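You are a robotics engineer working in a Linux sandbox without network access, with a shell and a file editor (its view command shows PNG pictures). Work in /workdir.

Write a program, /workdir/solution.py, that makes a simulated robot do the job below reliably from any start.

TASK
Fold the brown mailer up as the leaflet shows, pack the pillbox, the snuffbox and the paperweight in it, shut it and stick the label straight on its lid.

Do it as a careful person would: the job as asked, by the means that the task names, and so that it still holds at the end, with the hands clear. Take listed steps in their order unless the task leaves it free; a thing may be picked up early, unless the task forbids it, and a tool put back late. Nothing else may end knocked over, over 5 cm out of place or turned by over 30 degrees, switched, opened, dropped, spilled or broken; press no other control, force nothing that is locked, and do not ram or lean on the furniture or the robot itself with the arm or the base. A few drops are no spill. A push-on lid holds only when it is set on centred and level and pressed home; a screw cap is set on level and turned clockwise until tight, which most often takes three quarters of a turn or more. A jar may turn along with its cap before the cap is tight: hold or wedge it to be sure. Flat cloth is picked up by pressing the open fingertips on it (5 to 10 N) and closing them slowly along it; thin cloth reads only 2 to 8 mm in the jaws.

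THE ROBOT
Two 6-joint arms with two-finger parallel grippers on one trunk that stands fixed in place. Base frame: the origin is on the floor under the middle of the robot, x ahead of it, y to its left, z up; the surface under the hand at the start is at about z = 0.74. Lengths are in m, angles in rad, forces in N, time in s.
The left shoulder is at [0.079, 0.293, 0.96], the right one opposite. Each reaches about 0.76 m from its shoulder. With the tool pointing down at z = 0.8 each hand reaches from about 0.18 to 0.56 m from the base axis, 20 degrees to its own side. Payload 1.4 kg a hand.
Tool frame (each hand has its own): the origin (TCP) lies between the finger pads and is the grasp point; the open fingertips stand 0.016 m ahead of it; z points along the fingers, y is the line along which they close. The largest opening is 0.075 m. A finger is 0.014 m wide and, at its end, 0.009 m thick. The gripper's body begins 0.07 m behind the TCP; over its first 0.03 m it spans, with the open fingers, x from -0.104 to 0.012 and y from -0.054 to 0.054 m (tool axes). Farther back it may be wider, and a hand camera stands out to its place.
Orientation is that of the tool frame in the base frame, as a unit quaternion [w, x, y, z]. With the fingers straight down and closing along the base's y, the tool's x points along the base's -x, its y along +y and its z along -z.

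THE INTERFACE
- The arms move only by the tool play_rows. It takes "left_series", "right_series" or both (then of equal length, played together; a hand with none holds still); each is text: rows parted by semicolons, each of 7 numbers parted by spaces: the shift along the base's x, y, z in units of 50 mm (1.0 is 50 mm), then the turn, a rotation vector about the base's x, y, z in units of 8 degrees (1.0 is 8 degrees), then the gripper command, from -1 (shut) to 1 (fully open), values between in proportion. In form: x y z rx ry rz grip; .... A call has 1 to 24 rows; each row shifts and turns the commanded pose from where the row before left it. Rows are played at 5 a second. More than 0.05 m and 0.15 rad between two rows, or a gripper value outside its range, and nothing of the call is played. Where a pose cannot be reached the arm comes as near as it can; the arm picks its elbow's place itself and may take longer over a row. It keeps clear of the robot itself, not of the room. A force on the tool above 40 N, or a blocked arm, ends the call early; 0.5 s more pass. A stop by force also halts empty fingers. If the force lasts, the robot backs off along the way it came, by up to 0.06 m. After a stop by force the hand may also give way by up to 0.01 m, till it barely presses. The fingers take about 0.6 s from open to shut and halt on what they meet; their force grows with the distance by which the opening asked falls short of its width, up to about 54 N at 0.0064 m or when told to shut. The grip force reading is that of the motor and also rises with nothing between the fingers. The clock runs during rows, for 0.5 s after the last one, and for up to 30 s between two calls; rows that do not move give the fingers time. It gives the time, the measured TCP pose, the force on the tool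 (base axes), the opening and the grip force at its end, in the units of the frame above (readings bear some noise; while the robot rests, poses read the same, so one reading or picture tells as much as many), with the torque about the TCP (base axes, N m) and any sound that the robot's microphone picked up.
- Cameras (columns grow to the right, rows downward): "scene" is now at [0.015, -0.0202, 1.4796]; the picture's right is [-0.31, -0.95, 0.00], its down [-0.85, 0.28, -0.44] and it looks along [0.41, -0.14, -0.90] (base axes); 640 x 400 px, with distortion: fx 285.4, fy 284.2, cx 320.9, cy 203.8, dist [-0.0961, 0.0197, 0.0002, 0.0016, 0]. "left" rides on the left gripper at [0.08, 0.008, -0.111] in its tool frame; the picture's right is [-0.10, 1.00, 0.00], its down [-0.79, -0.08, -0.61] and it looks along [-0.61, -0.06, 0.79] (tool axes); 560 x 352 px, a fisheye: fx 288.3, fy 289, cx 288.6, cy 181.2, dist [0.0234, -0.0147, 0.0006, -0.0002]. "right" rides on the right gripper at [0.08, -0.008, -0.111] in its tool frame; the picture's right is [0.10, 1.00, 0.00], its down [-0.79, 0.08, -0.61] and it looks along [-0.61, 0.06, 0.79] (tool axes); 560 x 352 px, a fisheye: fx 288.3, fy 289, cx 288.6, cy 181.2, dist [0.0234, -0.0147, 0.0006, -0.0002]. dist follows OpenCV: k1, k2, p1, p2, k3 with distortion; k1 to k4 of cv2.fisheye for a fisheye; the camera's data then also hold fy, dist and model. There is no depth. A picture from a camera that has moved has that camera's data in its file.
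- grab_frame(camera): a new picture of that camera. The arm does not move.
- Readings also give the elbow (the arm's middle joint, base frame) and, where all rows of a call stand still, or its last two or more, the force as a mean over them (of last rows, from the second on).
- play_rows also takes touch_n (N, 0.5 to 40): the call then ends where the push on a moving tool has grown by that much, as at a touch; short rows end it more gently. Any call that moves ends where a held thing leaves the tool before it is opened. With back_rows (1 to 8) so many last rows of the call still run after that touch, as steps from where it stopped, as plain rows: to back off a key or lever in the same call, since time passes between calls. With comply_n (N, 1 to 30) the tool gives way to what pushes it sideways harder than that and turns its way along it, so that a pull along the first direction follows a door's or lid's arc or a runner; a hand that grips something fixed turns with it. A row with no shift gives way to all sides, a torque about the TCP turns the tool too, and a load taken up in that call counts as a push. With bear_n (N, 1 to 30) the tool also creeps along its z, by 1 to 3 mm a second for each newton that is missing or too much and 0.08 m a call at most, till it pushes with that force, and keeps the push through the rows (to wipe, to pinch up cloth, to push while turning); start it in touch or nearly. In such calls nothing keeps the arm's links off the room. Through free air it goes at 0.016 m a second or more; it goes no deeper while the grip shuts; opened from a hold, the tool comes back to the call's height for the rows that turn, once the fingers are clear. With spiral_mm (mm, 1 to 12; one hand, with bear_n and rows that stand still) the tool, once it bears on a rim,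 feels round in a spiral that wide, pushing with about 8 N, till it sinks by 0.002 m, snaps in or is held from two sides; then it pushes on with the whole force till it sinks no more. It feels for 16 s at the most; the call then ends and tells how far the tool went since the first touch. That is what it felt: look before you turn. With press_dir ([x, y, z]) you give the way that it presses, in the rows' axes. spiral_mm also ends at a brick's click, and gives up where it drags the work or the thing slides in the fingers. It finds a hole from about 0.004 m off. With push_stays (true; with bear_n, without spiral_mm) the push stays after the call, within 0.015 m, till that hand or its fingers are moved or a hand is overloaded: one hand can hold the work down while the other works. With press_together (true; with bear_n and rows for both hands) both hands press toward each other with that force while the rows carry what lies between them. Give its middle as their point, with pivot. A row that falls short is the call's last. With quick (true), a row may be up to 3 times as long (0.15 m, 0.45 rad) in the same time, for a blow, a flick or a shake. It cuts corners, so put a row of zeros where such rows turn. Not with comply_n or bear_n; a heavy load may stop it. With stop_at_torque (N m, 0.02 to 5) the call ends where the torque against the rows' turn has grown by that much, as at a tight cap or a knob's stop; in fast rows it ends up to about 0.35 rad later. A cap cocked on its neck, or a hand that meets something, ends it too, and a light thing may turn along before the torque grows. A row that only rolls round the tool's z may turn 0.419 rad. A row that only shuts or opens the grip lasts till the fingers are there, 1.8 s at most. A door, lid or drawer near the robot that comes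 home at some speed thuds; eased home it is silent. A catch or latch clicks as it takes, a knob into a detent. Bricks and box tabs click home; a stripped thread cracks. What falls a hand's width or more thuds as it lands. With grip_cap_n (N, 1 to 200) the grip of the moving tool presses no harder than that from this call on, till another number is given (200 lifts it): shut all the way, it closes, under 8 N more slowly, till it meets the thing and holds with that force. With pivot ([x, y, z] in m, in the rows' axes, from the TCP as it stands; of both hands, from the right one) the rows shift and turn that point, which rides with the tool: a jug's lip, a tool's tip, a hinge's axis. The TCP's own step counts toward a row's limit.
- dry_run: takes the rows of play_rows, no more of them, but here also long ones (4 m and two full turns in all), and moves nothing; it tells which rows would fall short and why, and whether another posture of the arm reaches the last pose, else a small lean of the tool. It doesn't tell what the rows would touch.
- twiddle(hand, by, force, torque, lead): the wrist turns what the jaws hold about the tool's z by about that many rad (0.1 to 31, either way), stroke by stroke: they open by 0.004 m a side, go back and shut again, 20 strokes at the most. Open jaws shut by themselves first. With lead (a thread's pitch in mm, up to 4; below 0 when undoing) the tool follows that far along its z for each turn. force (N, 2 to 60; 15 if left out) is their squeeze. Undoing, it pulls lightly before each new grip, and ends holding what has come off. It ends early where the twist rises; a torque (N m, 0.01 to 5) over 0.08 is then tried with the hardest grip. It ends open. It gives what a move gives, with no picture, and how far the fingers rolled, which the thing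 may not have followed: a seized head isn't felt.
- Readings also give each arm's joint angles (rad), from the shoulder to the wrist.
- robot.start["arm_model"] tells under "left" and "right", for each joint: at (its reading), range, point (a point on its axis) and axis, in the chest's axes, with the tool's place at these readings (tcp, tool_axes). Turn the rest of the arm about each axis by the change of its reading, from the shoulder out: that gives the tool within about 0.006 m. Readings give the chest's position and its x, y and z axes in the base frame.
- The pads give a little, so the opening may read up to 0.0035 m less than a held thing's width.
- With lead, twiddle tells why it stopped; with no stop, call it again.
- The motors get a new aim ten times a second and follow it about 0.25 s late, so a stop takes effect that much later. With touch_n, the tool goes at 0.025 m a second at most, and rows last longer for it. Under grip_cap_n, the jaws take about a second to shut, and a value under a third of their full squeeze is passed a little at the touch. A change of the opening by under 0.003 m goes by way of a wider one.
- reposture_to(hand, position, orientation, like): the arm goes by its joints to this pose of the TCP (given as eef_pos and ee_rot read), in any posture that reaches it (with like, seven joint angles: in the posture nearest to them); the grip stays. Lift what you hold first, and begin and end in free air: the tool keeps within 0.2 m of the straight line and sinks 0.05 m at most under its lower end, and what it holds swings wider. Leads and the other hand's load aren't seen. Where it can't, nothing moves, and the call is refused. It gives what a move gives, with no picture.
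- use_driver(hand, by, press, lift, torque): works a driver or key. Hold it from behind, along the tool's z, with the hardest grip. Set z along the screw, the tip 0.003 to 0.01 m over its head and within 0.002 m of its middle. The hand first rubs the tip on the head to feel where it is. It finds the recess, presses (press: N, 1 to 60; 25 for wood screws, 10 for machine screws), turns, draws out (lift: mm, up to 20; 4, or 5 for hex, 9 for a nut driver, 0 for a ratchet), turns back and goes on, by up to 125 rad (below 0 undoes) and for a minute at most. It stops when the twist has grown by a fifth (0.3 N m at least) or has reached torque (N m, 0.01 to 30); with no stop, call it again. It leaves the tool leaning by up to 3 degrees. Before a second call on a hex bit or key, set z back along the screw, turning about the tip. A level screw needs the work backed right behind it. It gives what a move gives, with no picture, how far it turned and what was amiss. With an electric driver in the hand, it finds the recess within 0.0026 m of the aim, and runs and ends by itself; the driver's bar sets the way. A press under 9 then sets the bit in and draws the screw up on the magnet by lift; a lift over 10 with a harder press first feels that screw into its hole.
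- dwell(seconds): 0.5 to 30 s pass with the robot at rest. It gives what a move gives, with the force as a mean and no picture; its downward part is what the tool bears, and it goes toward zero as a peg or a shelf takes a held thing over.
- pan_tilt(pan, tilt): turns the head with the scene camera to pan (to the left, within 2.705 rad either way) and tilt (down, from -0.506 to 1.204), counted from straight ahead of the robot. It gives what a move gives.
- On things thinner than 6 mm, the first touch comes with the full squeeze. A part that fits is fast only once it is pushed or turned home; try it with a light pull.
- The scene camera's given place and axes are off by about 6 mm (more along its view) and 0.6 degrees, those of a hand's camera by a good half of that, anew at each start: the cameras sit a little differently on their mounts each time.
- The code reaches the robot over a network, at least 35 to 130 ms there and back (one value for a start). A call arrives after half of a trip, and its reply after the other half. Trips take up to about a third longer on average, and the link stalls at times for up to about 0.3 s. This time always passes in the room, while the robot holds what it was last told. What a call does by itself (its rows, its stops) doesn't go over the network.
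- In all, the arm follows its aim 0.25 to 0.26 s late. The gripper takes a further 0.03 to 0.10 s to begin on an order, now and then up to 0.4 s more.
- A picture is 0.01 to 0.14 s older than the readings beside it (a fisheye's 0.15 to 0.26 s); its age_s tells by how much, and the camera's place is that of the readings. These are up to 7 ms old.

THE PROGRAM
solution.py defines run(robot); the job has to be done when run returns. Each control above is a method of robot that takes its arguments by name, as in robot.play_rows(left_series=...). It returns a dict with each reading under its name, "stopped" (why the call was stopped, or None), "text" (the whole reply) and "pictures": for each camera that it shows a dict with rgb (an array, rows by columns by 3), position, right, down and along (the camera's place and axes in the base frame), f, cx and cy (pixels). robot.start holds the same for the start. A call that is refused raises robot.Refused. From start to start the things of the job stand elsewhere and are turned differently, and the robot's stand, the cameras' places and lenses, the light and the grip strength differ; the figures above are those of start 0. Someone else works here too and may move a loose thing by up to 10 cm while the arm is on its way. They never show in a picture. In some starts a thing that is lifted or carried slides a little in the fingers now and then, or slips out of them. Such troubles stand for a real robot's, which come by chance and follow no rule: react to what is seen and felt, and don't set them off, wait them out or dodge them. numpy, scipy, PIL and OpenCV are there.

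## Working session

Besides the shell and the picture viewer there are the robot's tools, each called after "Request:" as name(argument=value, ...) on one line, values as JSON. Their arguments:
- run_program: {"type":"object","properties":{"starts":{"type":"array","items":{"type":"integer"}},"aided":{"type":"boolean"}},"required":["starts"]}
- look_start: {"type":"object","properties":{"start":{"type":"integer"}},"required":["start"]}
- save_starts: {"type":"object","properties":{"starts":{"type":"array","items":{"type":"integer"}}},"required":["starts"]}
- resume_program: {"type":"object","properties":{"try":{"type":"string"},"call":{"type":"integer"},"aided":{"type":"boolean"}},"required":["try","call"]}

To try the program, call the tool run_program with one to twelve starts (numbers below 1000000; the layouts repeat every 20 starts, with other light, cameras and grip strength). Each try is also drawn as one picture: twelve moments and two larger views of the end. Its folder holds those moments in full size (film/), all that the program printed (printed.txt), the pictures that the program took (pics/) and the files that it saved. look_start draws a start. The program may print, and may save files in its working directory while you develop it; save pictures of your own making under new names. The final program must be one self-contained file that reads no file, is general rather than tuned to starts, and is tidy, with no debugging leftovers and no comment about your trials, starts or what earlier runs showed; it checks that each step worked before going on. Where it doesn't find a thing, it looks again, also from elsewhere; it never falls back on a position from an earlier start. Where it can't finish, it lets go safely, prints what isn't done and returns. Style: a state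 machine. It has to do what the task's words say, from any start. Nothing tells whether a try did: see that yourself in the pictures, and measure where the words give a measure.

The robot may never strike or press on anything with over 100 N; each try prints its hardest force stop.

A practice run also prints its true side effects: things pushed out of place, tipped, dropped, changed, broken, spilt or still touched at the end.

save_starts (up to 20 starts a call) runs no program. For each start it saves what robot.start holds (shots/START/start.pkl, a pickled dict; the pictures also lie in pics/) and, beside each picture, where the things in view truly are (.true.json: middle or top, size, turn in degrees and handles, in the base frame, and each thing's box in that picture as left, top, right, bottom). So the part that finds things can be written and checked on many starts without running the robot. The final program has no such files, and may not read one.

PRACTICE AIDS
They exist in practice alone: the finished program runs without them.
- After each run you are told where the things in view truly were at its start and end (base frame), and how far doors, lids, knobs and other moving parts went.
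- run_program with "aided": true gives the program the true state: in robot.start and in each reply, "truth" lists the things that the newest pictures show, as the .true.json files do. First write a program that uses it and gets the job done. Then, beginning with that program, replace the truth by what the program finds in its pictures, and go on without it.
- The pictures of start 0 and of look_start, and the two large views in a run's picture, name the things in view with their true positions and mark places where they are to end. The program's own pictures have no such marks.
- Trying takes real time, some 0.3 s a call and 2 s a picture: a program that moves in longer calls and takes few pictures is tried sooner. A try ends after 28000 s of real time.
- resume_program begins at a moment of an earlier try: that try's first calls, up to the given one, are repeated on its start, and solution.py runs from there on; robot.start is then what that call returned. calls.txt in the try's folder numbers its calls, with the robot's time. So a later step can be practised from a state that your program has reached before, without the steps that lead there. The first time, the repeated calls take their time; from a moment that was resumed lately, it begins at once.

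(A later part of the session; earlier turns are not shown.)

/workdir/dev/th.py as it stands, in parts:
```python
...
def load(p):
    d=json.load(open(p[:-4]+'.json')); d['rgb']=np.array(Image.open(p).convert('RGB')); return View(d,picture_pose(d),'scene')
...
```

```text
truly, at the start (base frame, m): brown mailer middle [0.295, -0.026, 0.741], turned -86.0 degrees; pillbox middle [0.462, 0.172, 0.751], turned 75.0 degrees; brown mailer inside top [0.299, -0.026, 0.743], turned -86.0 degrees; snuffbox middle [0.511, 0.357, 0.751], turned -85.0 degrees; paperweight middle [0.416, 0.352, 0.751], turned -119.0 degrees; label middle [0.375, -0.325, 0.815], turned -112.0 degrees; brown mailer front wall middle [0.217, -0.031, 0.741], turned to 0.0 degrees (shut 90.0, open 0.0); brown mailer back wall middle [0.374, -0.021, 0.741], turned to -0.0 degrees (shut 90.0, open 0.0); brown mailer right front ear middle [0.226, -0.148, 0.741], turned to -0.0 degrees (shut 90.0, open 0.0); brown mailer right outer wall middle [0.304, -0.152, 0.741], turned to -0.0 degrees (shut 90.0, open 0.0); brown mailer left inner wall middle [0.283, 0.16, 0.741], turned to -0.0 degrees (shut 90.0, open 0.0); brown mailer right wall top middle [0.306, -0.183, 0.741], turned to -0.0 degrees (shut 90.0, open 0.0); brown mailer left front ear middle [0.21, 0.086, 0.741], turned to -0.0 degrees (shut 90.0, open 0.0); brown mailer right back ear middle [0.381, -0.138, 0.741], turned to 0.0 degrees (shut 90.0, open 0.0); brown mailer left back ear middle [0.365, 0.096, 0.741], turned to 0.0 degrees (shut 90.0, open 0.0); brown mailer left wall top middle [0.285, 0.13, 0.741], turned to -0.0 degrees (shut 90.0, open 0.0)
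truly, at the end (base frame, m): label middle [0.431, -0.031, 0.796], turned -60.0 degrees; label feeder middle [0.417, -0.342, 0.777], turned -112.0 degrees; brown mailer left wall top middle [0.372, 0.075, 0.797], turned to 82.9 degrees (shut 90.0, open 0.0); brown mailer left outer wall middle [0.371, 0.078, 0.769], turned to 89.5 degrees (shut 90.0, open 0.0); brown mailer left inner wall middle [0.374, 0.071, 0.771], turned to 96.3 degrees (shut 90.0, open 0.0); brown mailer left lid wing middle [0.377, 0.068, 0.774], turned to 88.9 degrees (shut 90.0, open 0.0); brown mailer right wall top middle [0.465, -0.091, 0.797], turned to 85.3 degrees (shut 90.0, open 0.0); brown mailer right outer wall middle [0.467, -0.094, 0.769], turned to 89.5 degrees (shut 90.0, open 0.0); brown mailer right inner wall middle [0.463, -0.088, 0.77], turned to 93.9 degrees (shut 90.0, open 0.0)
truly, parts that move: brown mailer front wall turns from 90 (shut) to 0 (open) degrees: 0 at the start, 0 to 147.3 on the way, 89 at the end; brown mailer back wall turns from 90 (shut) to 0 (open) degrees: -0 at the start, -0 to 147 on the way, 91.4 at the end; brown mailer right front ear turns from 90 (shut) to 0 (open) degrees: -0 at the start, -25.2 to 146.4 on the way, 89.4 at the end; brown mailer right outer wall turns from 90 (shut) to 0 (open) degrees: -0 at the start, -0 to 90.5 on the way, 89.5 at the end; brown mailer left inner wall turns from 90 (shut) to 0 (open) degrees: -0 at the start, -0 to 110.3 on the way, 96.3 at the end; brown mailer right wall top turns from 90 (shut) to 0 (open) degrees: -0 at the start, -0.5 to 98.4 on the way, 85.3 at the end; brown mailer left front ear turns from 90 (shut) to 0 (open) degrees: -0 at the start, -25.2 to 153.4 on the way, 89.4 at the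 end; brown mailer right back ear turns from 90 (shut) to 0 (open) degrees: 0 at the start, -29.5 to 148.6 on the way, 89.4 at the end
The mailer is folded, packed, shut and labelled.

start 1027: the program ran to its end; ended at 1012 s after 500 calls; force stops 1, the hardest at 40 N; side effects: none; picture: runs/104_start1027/film.png
truly, at the start (base frame, m): brown mailer middle [0.3, -0.03, 0.741], turned -94.0 degrees; pillbox middle [0.383, 0.213, 0.751], turned -12.0 degrees; brown mailer inside top [0.304, -0.03, 0.743], turned -94.0 degrees; snuffbox middle [0.431, 0.354, 0.751], turned -105.0 degrees; paperweight middle [0.268, 0.238, 0.751], turned 43.0 degrees; label middle [0.389, -0.351, 0.815], turned -97.0 degrees; brown mailer front wall middle [0.221, -0.024, 0.741], turned to 0.0 degrees (shut 90.0, open 0.0); brown mailer right outer wall middle [0.29, -0.155, 0.741], turned to -0.0 degrees (shut 90.0, open 0.0); brown mailer back wall middle [0.379, -0.035, 0.741], turned to -0.0 degrees (shut 90.0, open 0.0); brown mailer right front ear middle [0.214, -0.141, 0.741], turned to -0.0 degrees (shut 90.0, open 0.0); brown mailer left inner wall middle [0.313, 0.157, 0.741], turned to -0.0 degrees (shut 90.0, open 0.0); brown mailer right wall top middle [0.288, -0.186, 0.741], turned to -0.0 degrees (shut 90.0, open 0.0); brown mailer right back ear middle [0.368, -0.152, 0.741], turned to 0.0 degrees (shut 90.0, open 0.0); brown mailer left wall top middle [0.311, 0.127, 0.741], turned to -0.0 degrees (shut 90.0, open 0.0); brown mailer left front ear middle [0.231, 0.093, 0.741], turned to -0.0 degrees (shut 90.0, open 0.0); brown mailer left outer wall middle [0.309, 0.096, 0.741], turned to -0.0 degrees (shut 90.0, open 0.0)
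truly, at the end (base frame, m): label middle [0.431, -0.025, 0.796], turned -60.0 degrees; label feeder middle [0.434, -0.356, 0.777], turned -97.0 degrees; brown mailer left wall top middle [0.37, 0.08, 0.797], turned to 88.0 degrees (shut 90.0, open 0.0); brown mailer left outer wall middle [0.368, 0.083, 0.769], turned to 89.5 degrees (shut 90.0, open 0.0); brown mailer left inner wall middle [0.372, 0.077, 0.77], turned to 91.2 degrees (shut 90.0, open 0.0); brown mailer left lid wing middle [0.375, 0.074, 0.774], turned to 88.9 degrees (shut 90.0, open 0.0); brown mailer right wall top middle [0.466, -0.084, 0.797], turned to 81.5 degrees (shut 90.0, open 0.0); brown mailer right outer wall middle [0.468, -0.087, 0.769], turned to 89.5 degrees (shut 90.0, open 0.0); brown mailer right inner wall middle [0.464, -0.081, 0.771], turned to 97.7 degrees (shut 90.0, open 0.0)
truly, parts that move: brown mailer front wall turns from 90 (shut) to 0 (open) degrees: 0 at the start, 0 to 145.6 on the way, 89.1 at the end; brown mailer right outer wall turns from 90 (shut) to 0 (open) degrees: -0 at the start, -0 to 90.5 on the way, 89.5 at the end; brown mailer back wall turns from 90 (shut) to 0 (open) degrees: -0 at the start, -0 to 152.2 on the way, 91.3 at the end; brown mailer right front ear turns from 90 (shut) to 0 (open) degrees: -0 at the start, -20.7 to 150 on the way, 89.4 at the end; brown mailer left inner wall turns from 90 (shut) to 0 (open) degrees: -0 at the start, -0 to 110.2 on the way, 91.2 at the end; brown mailer right wall top turns from 90 (shut) to 0 (open) degrees: -0 at the start, -0.5 to 97.8 on the way, 81.5 at the end; brown mailer right back ear turns from 90 (shut) to 0 (open) degrees: 0 at the start, -46.8 to 146.2 on the way, 89.4 at the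 end; brown mailer left wall top turns from 90 (shut) to 0 (open) degrees: -0 at the start, -0.8 to 98.5 on the way, 88 at the end
The mailer is folded, packed, shut and labelled.

start 1028: the program ran to its end; ended at 1038 s after 510 calls; force stops 1, the hardest at 40 N; side effects: none; picture: runs/104_start1028/film.png
truly, at the start (base frame, m): brown mailer middle [0.278, -0.121, 0.741], turned -88.0 degrees; pillbox middle [0.503, 0.223, 0.751], turned 82.0 degrees; brown mailer inside top [0.282, -0.121, 0.743], turned -88.0 degrees; snuffbox middle [0.347, 0.216, 0.751], turned 85.0 degrees; paperweight middle [0.428, 0.123, 0.751], turned 178.0 degrees; label middle [0.48, -0.33, 0.815], turned -111.0 degrees; brown mailer right back ear middle [0.359, -0.236, 0.741], turned to 0.0 degrees (shut 90.0, open 0.0); brown mailer back wall middle [0.357, -0.119, 0.741], turned to -0.0 degrees (shut 90.0, open 0.0); brown mailer right outer wall middle [0.282, -0.247, 0.741], turned to -0.0 degrees (shut 90.0, open 0.0); brown mailer right lid wing middle [0.438, -0.223, 0.741], turned to 0.0 degrees (shut 90.0, open 0.0); brown mailer right wall top middle [0.282, -0.278, 0.741], turned to 0.0 degrees (shut 90.0, open 0.0); brown mailer lid middle [0.435, -0.117, 0.741], turned to -0.0 degrees (shut 90.0, open 0.0); brown mailer right inner wall middle [0.283, -0.308, 0.741], turned to 0.0 degrees (shut 90.0, open 0.0); brown mailer right front ear middle [0.204, -0.24, 0.741], turned to -0.0 degrees (shut 90.0, open 0.0); brown mailer front wall middle [0.199, -0.123, 0.741], turned to -0.0 degrees (shut 90.0, open 0.0); brown mailer tuck flap middle [0.508, -0.115, 0.741], turned to -0.0 degrees (shut 90.0, open 0.0)
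truly, at the end (base frame, m): label middle [0.424, -0.033, 0.796], turned -61.0 degrees; label feeder middle [0.523, -0.346, 0.777], turned -111.0 degrees; brown mailer left wall top middle [0.367, 0.071, 0.797], turned to 85.6 degrees (shut 90.0, open 0.0); brown mailer left outer wall middle [0.365, 0.074, 0.769], turned to 89.5 degrees (shut 90.0, open 0.0); brown mailer left inner wall middle [0.369, 0.067, 0.77], turned to 93.6 degrees (shut 90.0, open 0.0); brown mailer left lid wing middle [0.371, 0.064, 0.774], turned to 88.9 degrees (shut 90.0, open 0.0); brown mailer right wall top middle [0.459, -0.096, 0.797], turned to 83.9 degrees (shut 90.0, open 0.0); brown mailer right outer wall middle [0.46, -0.099, 0.769], turned to 89.5 degrees (shut 90.0, open 0.0); brown mailer right inner wall middle [0.457, -0.093, 0.771], turned to 95.3 degrees (shut 90.0, open 0.0)
truly, parts that move: brown mailer right back ear turns from 90 (shut) to 0 (open) degrees: 0 at the start, -36.3 to 151 on the way, 89.5 at the end; brown mailer back wall turns from 90 (shut) to 0 (open) degrees: -0 at the start, -0 to 149.2 on the way, 91.4 at the end; brown mailer right outer wall turns from 90 (shut) to 0 (open) degrees: -0 at the start, -0 to 90.6 on the way, 89.5 at the end; brown mailer right lid wing turns from 90 (shut) to 0 (open) degrees: 0 at the start, -0.2 to 145 on the way, 88.9 at the end; brown mailer right wall top turns from 90 (shut) to 0 (open) degrees: 0 at the start, -0.5 to 99.4 on the way, 83.9 at the end; brown mailer lid turns from 90 (shut) to 0 (open) degrees: -0 at the start, -1.8 to 91.4 on the way, 91.2 at the end; brown mailer right inner wall turns from 90 (shut) to 0 (open) degrees: 0 at the start, 0 to 111.5 on the way, 95.3 at the end; brown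 mailer right front ear turns from 90 (shut) to 0 (open) degrees: -0 at the start, -26.5 to 148.9 on the way, 89.4 at the end
The mailer is folded, packed, shut and labelled.

start 1029: the program ran to its end; ended at 1114 s after 548 calls; force stops 1, the hardest at 40 N; side effects: none; picture: runs/104_start1029/film.png
truly, at the start (base frame, m): brown mailer middle [0.344, 0.06, 0.741], turned -75.0 degrees; pillbox middle [0.632, 0.274, 0.751], turned 78.0 degrees; brown mailer inside top [0.348, 0.061, 0.743], turned -75.0 degrees; snuffbox middle [0.359, 0.376, 0.751], turned 16.0 degrees; paperweight middle [0.433, 0.281, 0.751], turned -127.0 degrees; label middle [0.403, -0.24, 0.815], turned -123.0 degrees; brown mailer front wall middle [0.268, 0.04, 0.741], turned to 0.0 degrees (shut 90.0, open 0.0); brown mailer right front ear middle [0.299, -0.073, 0.741], turned to -0.0 degrees (shut 90.0, open 0.0); brown mailer right outer wall middle [0.376, -0.062, 0.741], turned to -0.0 degrees (shut 90.0, open 0.0); brown mailer right wall top middle [0.384, -0.092, 0.741], turned to -0.0 degrees (shut 90.0, open 0.0); brown mailer left wall top middle [0.304, 0.212, 0.741], turned to -0.0 degrees (shut 90.0, open 0.0); brown mailer left inner wall middle [0.296, 0.241, 0.741], turned to -0.0 degrees (shut 90.0, open 0.0); brown mailer left outer wall middle [0.312, 0.182, 0.741], turned to -0.0 degrees (shut 90.0, open 0.0); brown mailer right inner wall middle [0.392, -0.121, 0.741], turned to 0.0 degrees (shut 90.0, open 0.0); brown mailer left back ear middle [0.389, 0.193, 0.741], turned to 0.0 degrees (shut 90.0, open 0.0); brown mailer left front ear middle [0.239, 0.154, 0.741], turned to -0.0 degrees (shut 90.0, open 0.0)
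truly, at the end (base frame, m): label middle [0.418, -0.028, 0.796], turned -59.0 degrees; label feeder middle [0.442, -0.264, 0.777], turned -123.0 degrees; brown mailer left wall top middle [0.358, 0.074, 0.797], turned to 86.6 degrees (shut 90.0, open 0.0); brown mailer left outer wall middle [0.356, 0.077, 0.769], turned to 89.5 degrees (shut 90.0, open 0.0); brown mailer left inner wall middle [0.36, 0.071, 0.77], turned to 92.6 degrees (shut 90.0, open 0.0); brown mailer left lid wing middle [0.363, 0.068, 0.774], turned to 88.9 degrees (shut 90.0, open 0.0); brown mailer right wall top middle [0.454, -0.09, 0.797], turned to 88.1 degrees (shut 90.0, open 0.0); brown mailer right outer wall middle [0.456, -0.093, 0.769], turned to 89.5 degrees (shut 90.0, open 0.0); brown mailer right lid wing middle [0.451, -0.083, 0.774], turned to 88.9 degrees (shut 90.0, open 0.0); brown mailer right inner wall middle [0.452, -0.087, 0.77], turned to 91.1 degrees (shut 90.0, open 0.0)
truly, parts that move: brown mailer front wall turns from 90 (shut) to 0 (open) degrees: 0 at the start, 0 to 148.1 on the way, 89 at the end; brown mailer right front ear turns from 90 (shut) to 0 (open) degrees: -0 at the start, -27.6 to 148.5 on the way, 89.4 at the end; brown mailer right outer wall turns from 90 (shut) to 0 (open) degrees: -0 at the start, -0 to 90.7 on the way, 89.5 at the end; brown mailer right wall top turns from 90 (shut) to 0 (open) degrees: -0 at the start, -0.5 to 98.8 on the way, 88.1 at the end; brown mailer left wall top turns from 90 (shut) to 0 (open) degrees: -0 at the start, -0.9 to 98.1 on the way, 86.6 at the end; brown mailer left inner wall turns from 90 (shut) to 0 (open) degrees: -0 at the start, -0 to 109.7 on the way, 92.6 at the end; brown mailer left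 outer wall turns from 90 (shut) to 0 (open) degrees: -0 at the start, -0.1 to 90.5 on the way, 89.5 at the end; brown mailer right inner wall turns from 90 (shut) to 0 (open) degrees: 0 at the start, 0 to 102.6 on the way, 91.1 at the end
The mailer is folded, packed, shut and labelled.

start 1030: the program ran to its end; ended at 1085 s after 516 calls; force stops 2, the hardest at 40 N; side effects: none; picture: runs/104_start1030/film.png
truly, at the start (base frame, m): brown mailer middle [0.324, -0.1, 0.741], turned -68.0 degrees; pillbox middle [0.289, 0.154, 0.751], turned 179.0 degrees; brown mailer inside top [0.327, -0.099, 0.743], turned -68.0 degrees; snuffbox middle [0.391, 0.14, 0.751], turned 11.0 degrees; paperweight middle [0.469, 0.112, 0.751], turned 85.0 degrees; label middle [0.309, -0.46, 0.815], turned -80.0 degrees; brown mailer right outer wall middle [0.37, -0.217, 0.741], turned to -0.0 degrees (shut 90.0, open 0.0); brown mailer right front ear middle [0.295, -0.238, 0.741], turned to -0.0 degrees (shut 90.0, open 0.0); brown mailer right wall top middle [0.382, -0.246, 0.741], turned to -0.0 degrees (shut 90.0, open 0.0); brown mailer right inner wall middle [0.393, -0.274, 0.741], turned to 0.0 degrees (shut 90.0, open 0.0); brown mailer right back ear middle [0.439, -0.18, 0.741], turned to 0.0 degrees (shut 90.0, open 0.0); brown mailer front wall middle [0.251, -0.129, 0.741], turned to 0.0 degrees (shut 90.0, open 0.0); brown mailer back wall middle [0.397, -0.071, 0.741], turned to -0.0 degrees (shut 90.0, open 0.0); brown mailer right lid wing middle [0.509, -0.141, 0.741], turned to 0.0 degrees (shut 90.0, open 0.0); brown mailer lid middle [0.469, -0.042, 0.741], turned to -0.0 degrees (shut 90.0, open 0.0); brown mailer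 left front ear middle [0.208, -0.02, 0.741], turned to -0.0 degrees (shut 90.0, open 0.0)
truly, at the end (base frame, m): label middle [0.422, -0.024, 0.796], turned -61.0 degrees; label feeder middle [0.353, -0.452, 0.777], turned -80.0 degrees; brown mailer left wall top middle [0.362, 0.08, 0.797], turned to 85.7 degrees (shut 90.0, open 0.0); brown mailer left outer wall middle [0.361, 0.083, 0.769], turned to 89.5 degrees (shut 90.0, open 0.0); brown mailer left inner wall middle [0.364, 0.077, 0.77], turned to 93.5 degrees (shut 90.0, open 0.0); brown mailer left lid wing middle [0.367, 0.074, 0.774], turned to 88.9 degrees (shut 90.0, open 0.0); brown mailer right wall top middle [0.455, -0.086, 0.797], turned to 82.9 degrees (shut 90.0, open 0.0); brown mailer right outer wall middle [0.457, -0.089, 0.769], turned to 89.5 degrees (shut 90.0, open 0.0); brown mailer right inner wall middle [0.453, -0.083, 0.771], turned to 96.3 degrees (shut 90.0, open 0.0)
truly, parts that move: brown mailer right outer wall turns from 90 (shut) to 0 (open) degrees: -0 at the start, -0 to 90.5 on the way, 89.5 at the end; brown mailer right front ear turns from 90 (shut) to 0 (open) degrees: -0 at the start, -27.1 to 151.1 on the way, 89.4 at the end; brown mailer right wall top turns from 90 (shut) to 0 (open) degrees: -0 at the start, -0.6 to 98.2 on the way, 82.9 at the end; brown mailer right inner wall turns from 90 (shut) to 0 (open) degrees: 0 at the start, 0 to 109.4 on the way, 96.3 at the end; brown mailer right back ear turns from 90 (shut) to 0 (open) degrees: 0 at the start, -44.4 to 151.3 on the way, 89.4 at the end; brown mailer front wall turns from 90 (shut) to 0 (open) degrees: 0 at the start, 0 to 147.9 on the way, 89.6 at the end; brown mailer back wall turns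 from 90 (shut) to 0 (open) degrees: -0 at the start, -0 to 151.1 on the way, 90.8 at the end; brown mailer right lid wing turns from 90 (shut) to 0 (open) degrees: 0 at the start, -0.8 to 143.8 on the way, 88.9 at the end
The mailer is folded, packed, shut and labelled.

start 1031: the program ran to its end; ended at 1062 s after 530 calls; force stops 2, the hardest at 40 N; side effects: none; picture: runs/104_start1031/film.png
truly, at the start (base frame, m): brown mailer middle [0.383, -0.094, 0.741], turned -122.0 degrees; pillbox middle [0.321, 0.127, 0.751], turned -168.0 degrees; brown mailer inside top [0.386, -0.096, 0.743], turned -122.0 degrees; snuffbox middle [0.396, 0.172, 0.751], turned 95.0 degrees; paperweight middle [0.553, 0.097, 0.751], turned 103.0 degrees; label middle [0.454, -0.501, 0.815], turned -68.0 degrees; brown mailer left front ear middle [0.379, 0.047, 0.741], turned to -0.0 degrees (shut 90.0, open 0.0); brown mailer front wall middle [0.316, -0.052, 0.741], turned to 0.0 degrees (shut 90.0, open 0.0); brown mailer right front ear middle [0.255, -0.152, 0.741], turned to -0.0 degrees (shut 90.0, open 0.0); brown mailer right outer wall middle [0.316, -0.201, 0.741], turned to -0.0 degrees (shut 90.0, open 0.0); brown mailer right wall top middle [0.299, -0.227, 0.741], turned to -0.0 degrees (shut 90.0, open 0.0); brown mailer right inner wall middle [0.283, -0.252, 0.741], turned to 0.0 degrees (shut 90.0, open 0.0); brown mailer right back ear middle [0.386, -0.234, 0.741], turned to 0.0 degrees (shut 90.0, open 0.0); brown mailer left outer wall middle [0.45, 0.013, 0.741], turned to -0.0 degrees (shut 90.0, open 0.0); brown mailer left wall top middle [0.466, 0.039, 0.741], turned to -0.0 degrees (shut 90.0, open 0.0); brown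 mailer back wall middle [0.45, -0.136, 0.741], turned to -0.0 degrees (shut 90.0, open 0.0)
truly, at the end (base frame, m): label middle [0.422, -0.025, 0.796], turned -61.0 degrees; label feeder middle [0.496, -0.483, 0.777], turned -67.0 degrees; brown mailer left wall top middle [0.363, 0.082, 0.797], turned to 81.4 degrees (shut 90.0, open 0.0); brown mailer left outer wall middle [0.361, 0.085, 0.769], turned to 89.5 degrees (shut 90.0, open 0.0); brown mailer left inner wall middle [0.365, 0.079, 0.771], turned to 97.7 degrees (shut 90.0, open 0.0); brown mailer left lid wing middle [0.367, 0.076, 0.774], turned to 88.9 degrees (shut 90.0, open 0.0); brown mailer right wall top middle [0.456, -0.084, 0.797], turned to 85.0 degrees (shut 90.0, open 0.0); brown mailer right outer wall middle [0.458, -0.087, 0.769], turned to 89.5 degrees (shut 90.0, open 0.0); brown mailer right inner wall middle [0.454, -0.08, 0.77], turned to 94.3 degrees (shut 90.0, open 0.0); brown mailer front wall middle [0.364, -0.026, 0.769], turned to 89.0 degrees (shut 90.0, open 0.0)
truly, parts that move: brown mailer left front ear turns from 90 (shut) to 0 (open) degrees: -0 at the start, -27 to 154.3 on the way, 89.4 at the end; brown mailer front wall turns from 90 (shut) to 0 (open) degrees: 0 at the start, 0 to 147.8 on the way, 89 at the end; brown mailer right front ear turns from 90 (shut) to 0 (open) degrees: -0 at the start, -27 to 152.7 on the way, 89.4 at the end; brown mailer right outer wall turns from 90 (shut) to 0 (open) degrees: -0 at the start, -0 to 90.5 on the way, 89.5 at the end; brown mailer right wall top turns from 90 (shut) to 0 (open) degrees: -0 at the start, -0.5 to 99.3 on the way, 85 at the end; brown mailer right inner wall turns from 90 (shut) to 0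 (open) degrees: 0 at the start, 0 to 107.9 on the way, 94.3 at the end; brown mailer right back ear turns from 90 (shut) to 0 (open) degrees: 0 at the start, -36.5 to 151.7 on the way, 89.5 at the end; brown mailer left outer wall turns from 90 (shut) to 0 (open) degrees: -0 at the start, -0.1 to 90.5 on the way, 89.5 at the end
The mailer is folded, packed, shut and labelled.
```

```bash
cd /workdir && cat > /tmp/ends.py <<'E'
import sys,glob,json
import numpy as np
from PIL import Image,ImageDraw
run=sys.argv[1]; ds=sorted(glob.glob(f'runs/{run}_start*'))
def crop(f,P,half=48):
    d=json.load(open(f[:-3]+'json')); v=np.array(P)-d['position']; z=v@d['along']
    x=d['cx']+d['f']*(v@d['right'])/z; y=d['cy']+d['f']*(v@d['down'])/z
    return Image.open(f).convert('RGB').crop((int(x-half*1.25),int(y-half),int(x+half*1.25),int(y+half))).resize((300,240),Image.BICUBIC)
m=Image.new('RGB',(300*6,240*2*((len(ds)+5)//6)))
for k,d in enumerate(ds):
    sc=sorted(glob.glob(d+'/pics/*_scene.png'))
    a,b=crop(sc[-8],(0.39,0,0.77)),crop(sc[-1],(0.415,0,0.79))
    ImageDraw.Draw(a).text((4,4),d.split('start')[1],fill='yellow')
    m.paste(a,(k%6*300,k//6*480)); m.paste(b,(k%6*300,k//6*480+240))
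m.save('/tmp/ends.png')
E
python3 /tmp/ends.py 104
```

```text
(no output)
```

View /tmp/ends.png

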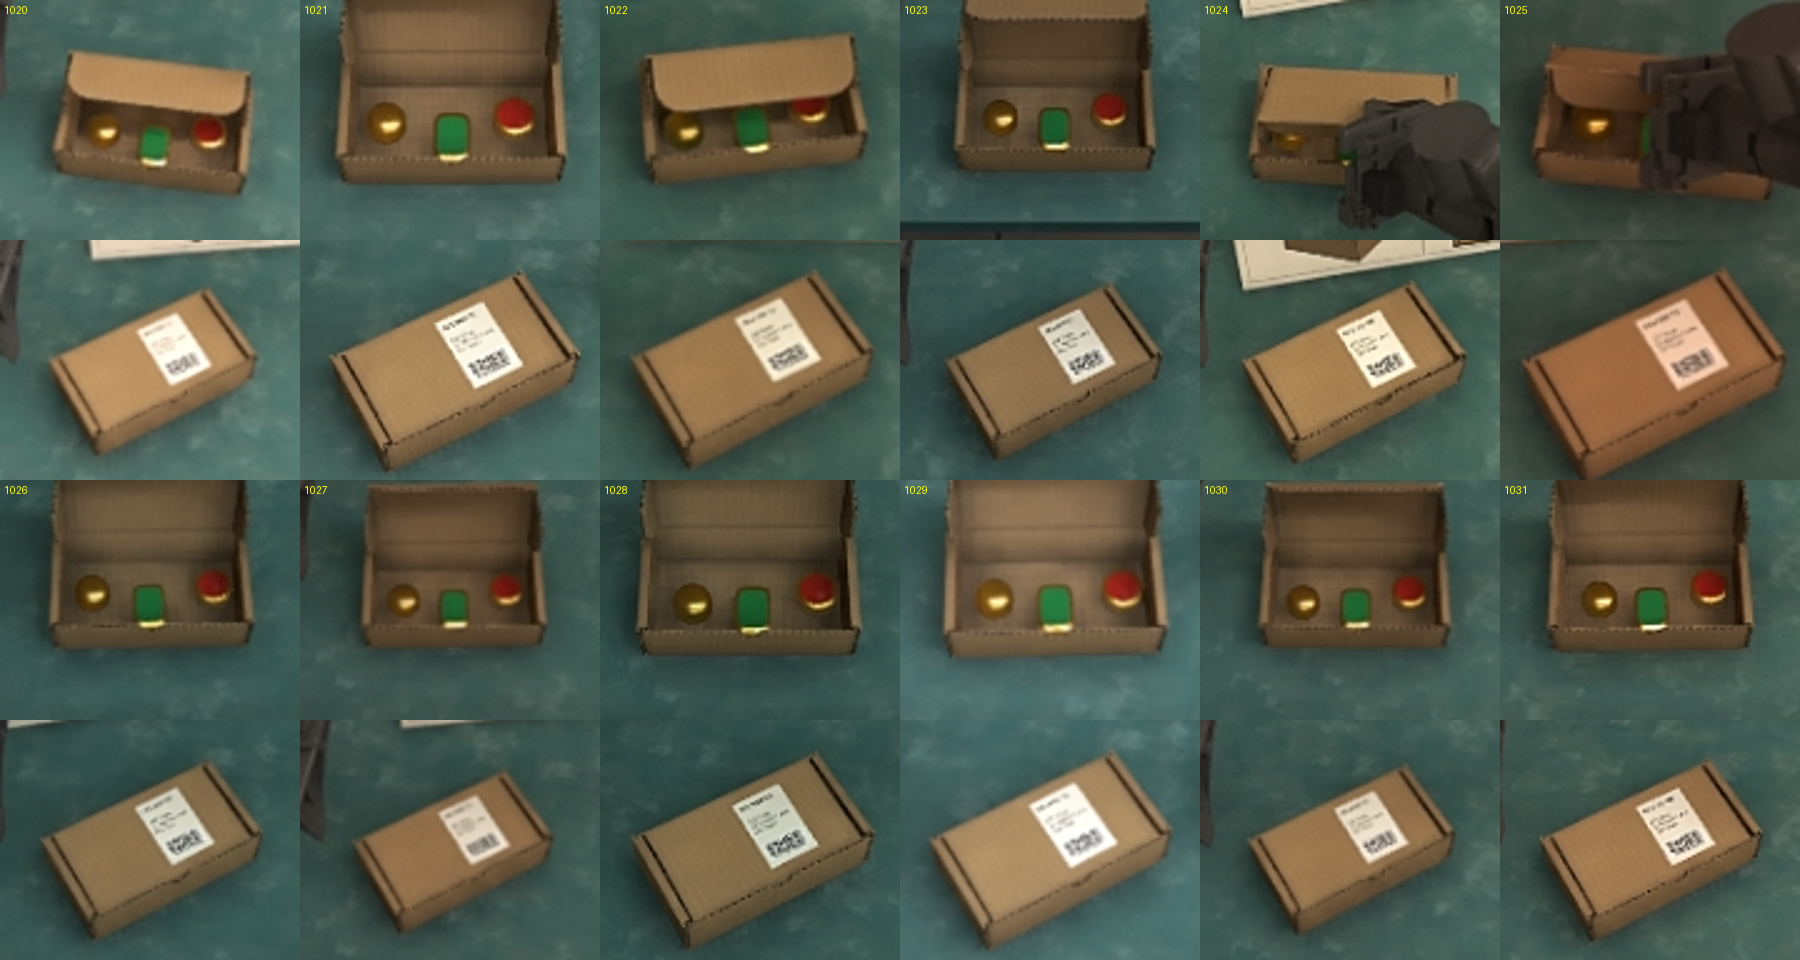

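```bash
cd /workdir; cmp solution.py dev/solution_104.py && echo same; wc -l solution.py; ls -t | head -20; cat /tmp/ends.py
```

```text
same
2659 solution.py
runs
dev
solution.py
src
shots
v
old
pics
start0
import sys,glob,json
import numpy as np
from PIL import Image,ImageDraw
run=sys.argv[1]; ds=sorted(glob.glob(f'runs/{run}_start*'))
def crop(f,P,half=48):
    d=json.load(open(f[:-3]+'json')); v=np.array(P)-d['position']; z=v@d['along']
    x=d['cx']+d['f']*(v@d['right'])/z; y=d['cy']+d['f']*(v@d['down'])/z
    return Image.open(f).convert('RGB').crop((int(x-half*1.25),int(y-half),int(x+half*1.25),int(y+half))).resize((300,240),Image.BICUBIC)
m=Image.new('RGB',(300*6,240*2*((len(ds)+5)//6)))
for k,d in enumerate(ds):
    sc=sorted(glob.glob(d+'/pics/*_scene.png'))
    a,b=crop(sc[-8],(0.39,0,0.77)),crop(sc[-1],(0.415,0,0.79))
    ImageDraw.Draw(a).text((4,4),d.split('start')[1],fill='yellow')
    m.paste(a,(k%6*300,k//6*480)); m.paste(b,(k%6*300,k//6*480+240))
m.save('/tmp/ends.png')
```

Request:
run_program(starts=[1032,1033,1034,1035,1036,1037,1038,1039,1040,1041,1042,1043])

```text
start 1032: the program ran to its end; ended at 1085 s after 542 calls; force stops 2, the hardest at 40 N; side effects: none; picture: runs/105_start1032/film.png
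truly, at the start (base frame, m): brown mailer middle [0.285, 0.063, 0.741], turned -117.0 degrees; pillbox middle [0.279, 0.43, 0.751], turned 85.0 degrees; brown mailer inside top [0.289, 0.061, 0.743], turned -117.0 degrees; snuffbox middle [0.295, 0.307, 0.751], turned -13.0 degrees; paperweight middle [0.383, 0.391, 0.751], turned -144.0 degrees; label middle [0.251, -0.25, 0.815], turned -125.0 degrees; brown mailer right outer wall middle [0.228, -0.049, 0.741], turned to -0.0 degrees (shut 90.0, open 0.0); brown mailer back wall middle [0.356, 0.027, 0.741], turned to -0.0 degrees (shut 90.0, open 0.0); brown mailer front wall middle [0.215, 0.099, 0.741], turned to 0.0 degrees (shut 90.0, open 0.0); brown mailer right back ear middle [0.301, -0.076, 0.741], turned to 0.0 degrees (shut 90.0, open 0.0); brown mailer right front ear middle [0.163, -0.006, 0.741], turned to -0.0 degrees (shut 90.0, open 0.0); brown mailer right wall top middle [0.214, -0.076, 0.741], turned to -0.0 degrees (shut 90.0, open 0.0); brown mailer right inner wall middle [0.2, -0.103, 0.741], turned to 0.0 degrees (shut 90.0, open 0.0); brown mailer lid middle [0.425, -0.008, 0.741], turned to -0.0 degrees (shut 90.0, open 0.0); brown mailer right lid wing middle [0.376, -0.103, 0.741], turned to 0.0 degrees (shut 90.0, open 0.0); brown mailer left front ear middle [0.27, 0.203, 0.741], turned to -0.0 degrees (shut 90.0, open 0.0)
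truly, at the end (base frame, m): label middle [0.429, -0.023, 0.796], turned -61.0 degrees; label feeder middle [0.288, -0.276, 0.777], turned -125.0 degrees; brown mailer left wall top middle [0.368, 0.082, 0.797], turned to 82.4 degrees (shut 90.0, open 0.0); brown mailer left outer wall middle [0.367, 0.085, 0.769], turned to 89.5 degrees (shut 90.0, open 0.0); brown mailer left inner wall middle [0.37, 0.079, 0.771], turned to 96.8 degrees (shut 90.0, open 0.0); brown mailer left lid wing middle [0.373, 0.076, 0.774], turned to 88.9 degrees (shut 90.0, open 0.0); brown mailer right wall top middle [0.459, -0.085, 0.797], turned to 80.8 degrees (shut 90.0, open 0.0); brown mailer right outer wall middle [0.461, -0.088, 0.769], turned to 89.6 degrees (shut 90.0, open 0.0); brown mailer right inner wall middle [0.457, -0.082, 0.771], turned to 98.3 degrees (shut 90.0, open 0.0)
truly, parts that move: brown mailer right outer wall turns from 90 (shut) to 0 (open) degrees: -0 at the start, -0 to 90.7 on the way, 89.6 at the end; brown mailer back wall turns from 90 (shut) to 0 (open) degrees: -0 at the start, -0 to 147.8 on the way, 90.4 at the end; brown mailer front wall turns from 90 (shut) to 0 (open) degrees: 0 at the start, 0 to 148.5 on the way, 90.1 at the end; brown mailer right back ear turns from 90 (shut) to 0 (open) degrees: 0 at the start, -31.9 to 143.5 on the way, 89.4 at the end; brown mailer right front ear turns from 90 (shut) to 0 (open) degrees: -0 at the start, -27.8 to 144.9 on the way, 89.4 at the end; brown mailer right wall top turns from 90 (shut) to 0 (open) degrees: -0 at the start, -0.5 to 92.4 on the way, 80.8 at the end; brown mailer right inner wall turns from 90 (shut) to 0 (open) degrees: 0 at the start, 0 to 108.5 on the way, 98.3 at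 the end; brown mailer lid turns from 90 (shut) to 0 (open) degrees: -0 at the start, -1.8 to 94.2 on the way, 92.3 at the end
The mailer is folded, packed, shut and labelled.

start 1033: the program ran to its end; ended at 1103 s after 525 calls; force stops 1, the hardest at 40 N; side effects: none; picture: runs/105_start1033/film.png
truly, at the start (base frame, m): brown mailer middle [0.31, 0.014, 0.741], turned -106.0 degrees; pillbox middle [0.23, 0.329, 0.751], turned -107.0 degrees; brown mailer inside top [0.314, 0.013, 0.743], turned -106.0 degrees; snuffbox middle [0.422, 0.371, 0.751], turned -162.0 degrees; paperweight middle [0.48, 0.26, 0.751], turned -49.0 degrees; label middle [0.393, -0.31, 0.815], turned -72.0 degrees; brown mailer right back ear middle [0.353, -0.12, 0.741], turned to 0.0 degrees (shut 90.0, open 0.0); brown mailer right outer wall middle [0.276, -0.108, 0.741], turned to -0.0 degrees (shut 90.0, open 0.0); brown mailer right wall top middle [0.268, -0.137, 0.741], turned to -0.0 degrees (shut 90.0, open 0.0); brown mailer back wall middle [0.387, -0.008, 0.741], turned to -0.0 degrees (shut 90.0, open 0.0); brown mailer right inner wall middle [0.26, -0.166, 0.741], turned to 0.0 degrees (shut 90.0, open 0.0); brown mailer right lid wing middle [0.433, -0.132, 0.741], turned to 0.0 degrees (shut 90.0, open 0.0); brown mailer right front ear middle [0.204, -0.078, 0.741], turned to -0.0 degrees (shut 90.0, open 0.0); brown mailer left inner wall middle [0.361, 0.194, 0.741], turned to -0.0 degrees (shut 90.0, open 0.0); brown mailer lid middle [0.461, -0.029, 0.741], turned to -0.0 degrees (shut 90.0, open 0.0); brown mailer left wall top middle [0.353, 0.165, 0.741], turned to -0.0 degrees (shut 90.0, open 0.0)
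truly, at the end (base frame, m): label middle [0.429, -0.023, 0.796], turned -61.0 degrees; label feeder middle [0.436, -0.296, 0.777], turned -72.0 degrees; brown mailer left wall top middle [0.37, 0.084, 0.797], turned to 84.2 degrees (shut 90.0, open 0.0); brown mailer left outer wall middle [0.368, 0.086, 0.769], turned to 89.5 degrees (shut 90.0, open 0.0); brown mailer left inner wall middle [0.371, 0.08, 0.771], turned to 95.0 degrees (shut 90.0, open 0.0); brown mailer left lid wing middle [0.375, 0.078, 0.774], turned to 88.9 degrees (shut 90.0, open 0.0); brown mailer right wall top middle [0.462, -0.083, 0.797], turned to 84.0 degrees (shut 90.0, open 0.0); brown mailer right outer wall middle [0.463, -0.086, 0.769], turned to 89.5 degrees (shut 90.0, open 0.0); brown mailer right inner wall middle [0.46, -0.08, 0.771], turned to 95.2 degrees (shut 90.0, open 0.0)
truly, parts that move: brown mailer right back ear turns from 90 (shut) to 0 (open) degrees: 0 at the start, -39.1 to 149.2 on the way, 89.5 at the end; brown mailer right outer wall turns from 90 (shut) to 0 (open) degrees: -0 at the start, -0 to 90.5 on the way, 89.5 at the end; brown mailer right wall top turns from 90 (shut) to 0 (open) degrees: -0 at the start, -0.4 to 98.7 on the way, 84 at the end; brown mailer back wall turns from 90 (shut) to 0 (open) degrees: -0 at the start, -0 to 149.9 on the way, 90.3 at the end; brown mailer right inner wall turns from 90 (shut) to 0 (open) degrees: 0 at the start, 0 to 109.5 on the way, 95.2 at the end; brown mailer right lid wing turns from 90 (shut) to 0 (open) degrees: 0 at the start, 0 to 143.1 on the way, 88.9 at the end; brown mailer right front ear turns from 90 (shut) to 0 (open) degrees: -0 at the start, -25.8 to 143.8 on the way, 89.4 at the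 end; brown mailer left inner wall turns from 90 (shut) to 0 (open) degrees: -0 at the start, -0 to 106 on the way, 95 at the end
The mailer is folded, packed, shut and labelled.

start 1034: the program ran to its end; ended at 1099 s after 527 calls; force stops 1, the hardest at 40 N; side effects: none; picture: runs/105_start1034/film.png
truly, at the start (base frame, m): brown mailer middle [0.208, 0.09, 0.741], turned -90.0 degrees; pillbox middle [0.218, 0.499, 0.751], turned -69.0 degrees; brown mailer inside top [0.212, 0.09, 0.743], turned -90.0 degrees; snuffbox middle [0.355, 0.329, 0.751], turned 148.0 degrees; paperweight middle [0.376, 0.444, 0.751], turned 172.0 degrees; label middle [0.334, -0.255, 0.815], turned -115.0 degrees; brown mailer back wall middle [0.287, 0.09, 0.741], turned to -0.0 degrees (shut 90.0, open 0.0); brown mailer right back ear middle [0.285, -0.027, 0.741], turned to 0.0 degrees (shut 90.0, open 0.0); brown mailer right outer wall middle [0.208, -0.036, 0.741], turned to -0.0 degrees (shut 90.0, open 0.0); brown mailer lid middle [0.364, 0.09, 0.741], turned to -0.0 degrees (shut 90.0, open 0.0); brown mailer right lid wing middle [0.365, -0.017, 0.741], turned to 0.0 degrees (shut 90.0, open 0.0); brown mailer right wall top middle [0.208, -0.067, 0.741], turned to -0.0 degrees (shut 90.0, open 0.0); brown mailer front wall middle [0.129, 0.09, 0.741], turned to -0.0 degrees (shut 90.0, open 0.0); brown mailer right inner wall middle [0.208, -0.097, 0.741], turned to 0.0 degrees (shut 90.0, open 0.0); brown mailer right front ear middle [0.13, -0.027, 0.741], turned to -0.0 degrees (shut 90.0, open 0.0); brown mailer left back ear middle [0.285, 0.207, 0.741], turned to 0.0 degrees (shut 90.0, open 0.0)
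truly, at the end (base frame, m): label middle [0.441, -0.022, 0.796], turned -60.0 degrees; label feeder middle [0.376, -0.275, 0.777], turned -115.0 degrees; brown mailer left wall top middle [0.381, 0.081, 0.797], turned to 83.5 degrees (shut 90.0, open 0.0); brown mailer left outer wall middle [0.379, 0.084, 0.769], turned to 89.5 degrees (shut 90.0, open 0.0); brown mailer left inner wall middle [0.383, 0.078, 0.771], turned to 95.7 degrees (shut 90.0, open 0.0); brown mailer left lid wing middle [0.385, 0.075, 0.774], turned to 88.9 degrees (shut 90.0, open 0.0); brown mailer right wall top middle [0.475, -0.084, 0.797], turned to 87.0 degrees (shut 90.0, open 0.0); brown mailer right outer wall middle [0.477, -0.087, 0.769], turned to 89.5 degrees (shut 90.0, open 0.0); brown mailer right inner wall middle [0.473, -0.081, 0.77], turned to 92.3 degrees (shut 90.0, open 0.0); brown mailer right lid wing middle [0.472, -0.077, 0.774], turned to 88.9 degrees (shut 90.0, open 0.0)
truly, parts that move: brown mailer back wall turns from 90 (shut) to 0 (open) degrees: -0 at the start, -0 to 148.7 on the way, 91.4 at the end; brown mailer right back ear turns from 90 (shut) to 0 (open) degrees: 0 at the start, -35.7 to 147.7 on the way, 89.4 at the end; brown mailer right outer wall turns from 90 (shut) to 0 (open) degrees: -0 at the start, -0 to 90.6 on the way, 89.5 at the end; brown mailer lid turns from 90 (shut) to 0 (open) degrees: -0 at the start, -1.9 to 91.4 on the way, 91.2 at the end; brown mailer right lid wing turns from 90 (shut) to 0 (open) degrees: 0 at the start, -0.1 to 143.1 on the way, 88.9 at the end; brown mailer right wall top turns from 90 (shut) to 0 (open) degrees: -0 at the start, -0.5 to 97.1 on the way, 87 at the end; brown mailer front wall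 turns from 90 (shut) to 0 (open) degrees: -0 at the start, -0 to 146.2 on the way, 89 at the end; brown mailer right inner wall turns from 90 (shut) to 0 (open) degrees: 0 at the start, 0 to 103.6 on the way, 92.3 at the end
The mailer is folded, packed, shut and labelled.

start 1035: the program ran to its end; ended at 1143 s after 542 calls; force stops 1, the hardest at 40 N; side effects: none; picture: runs/105_start1035/film.png
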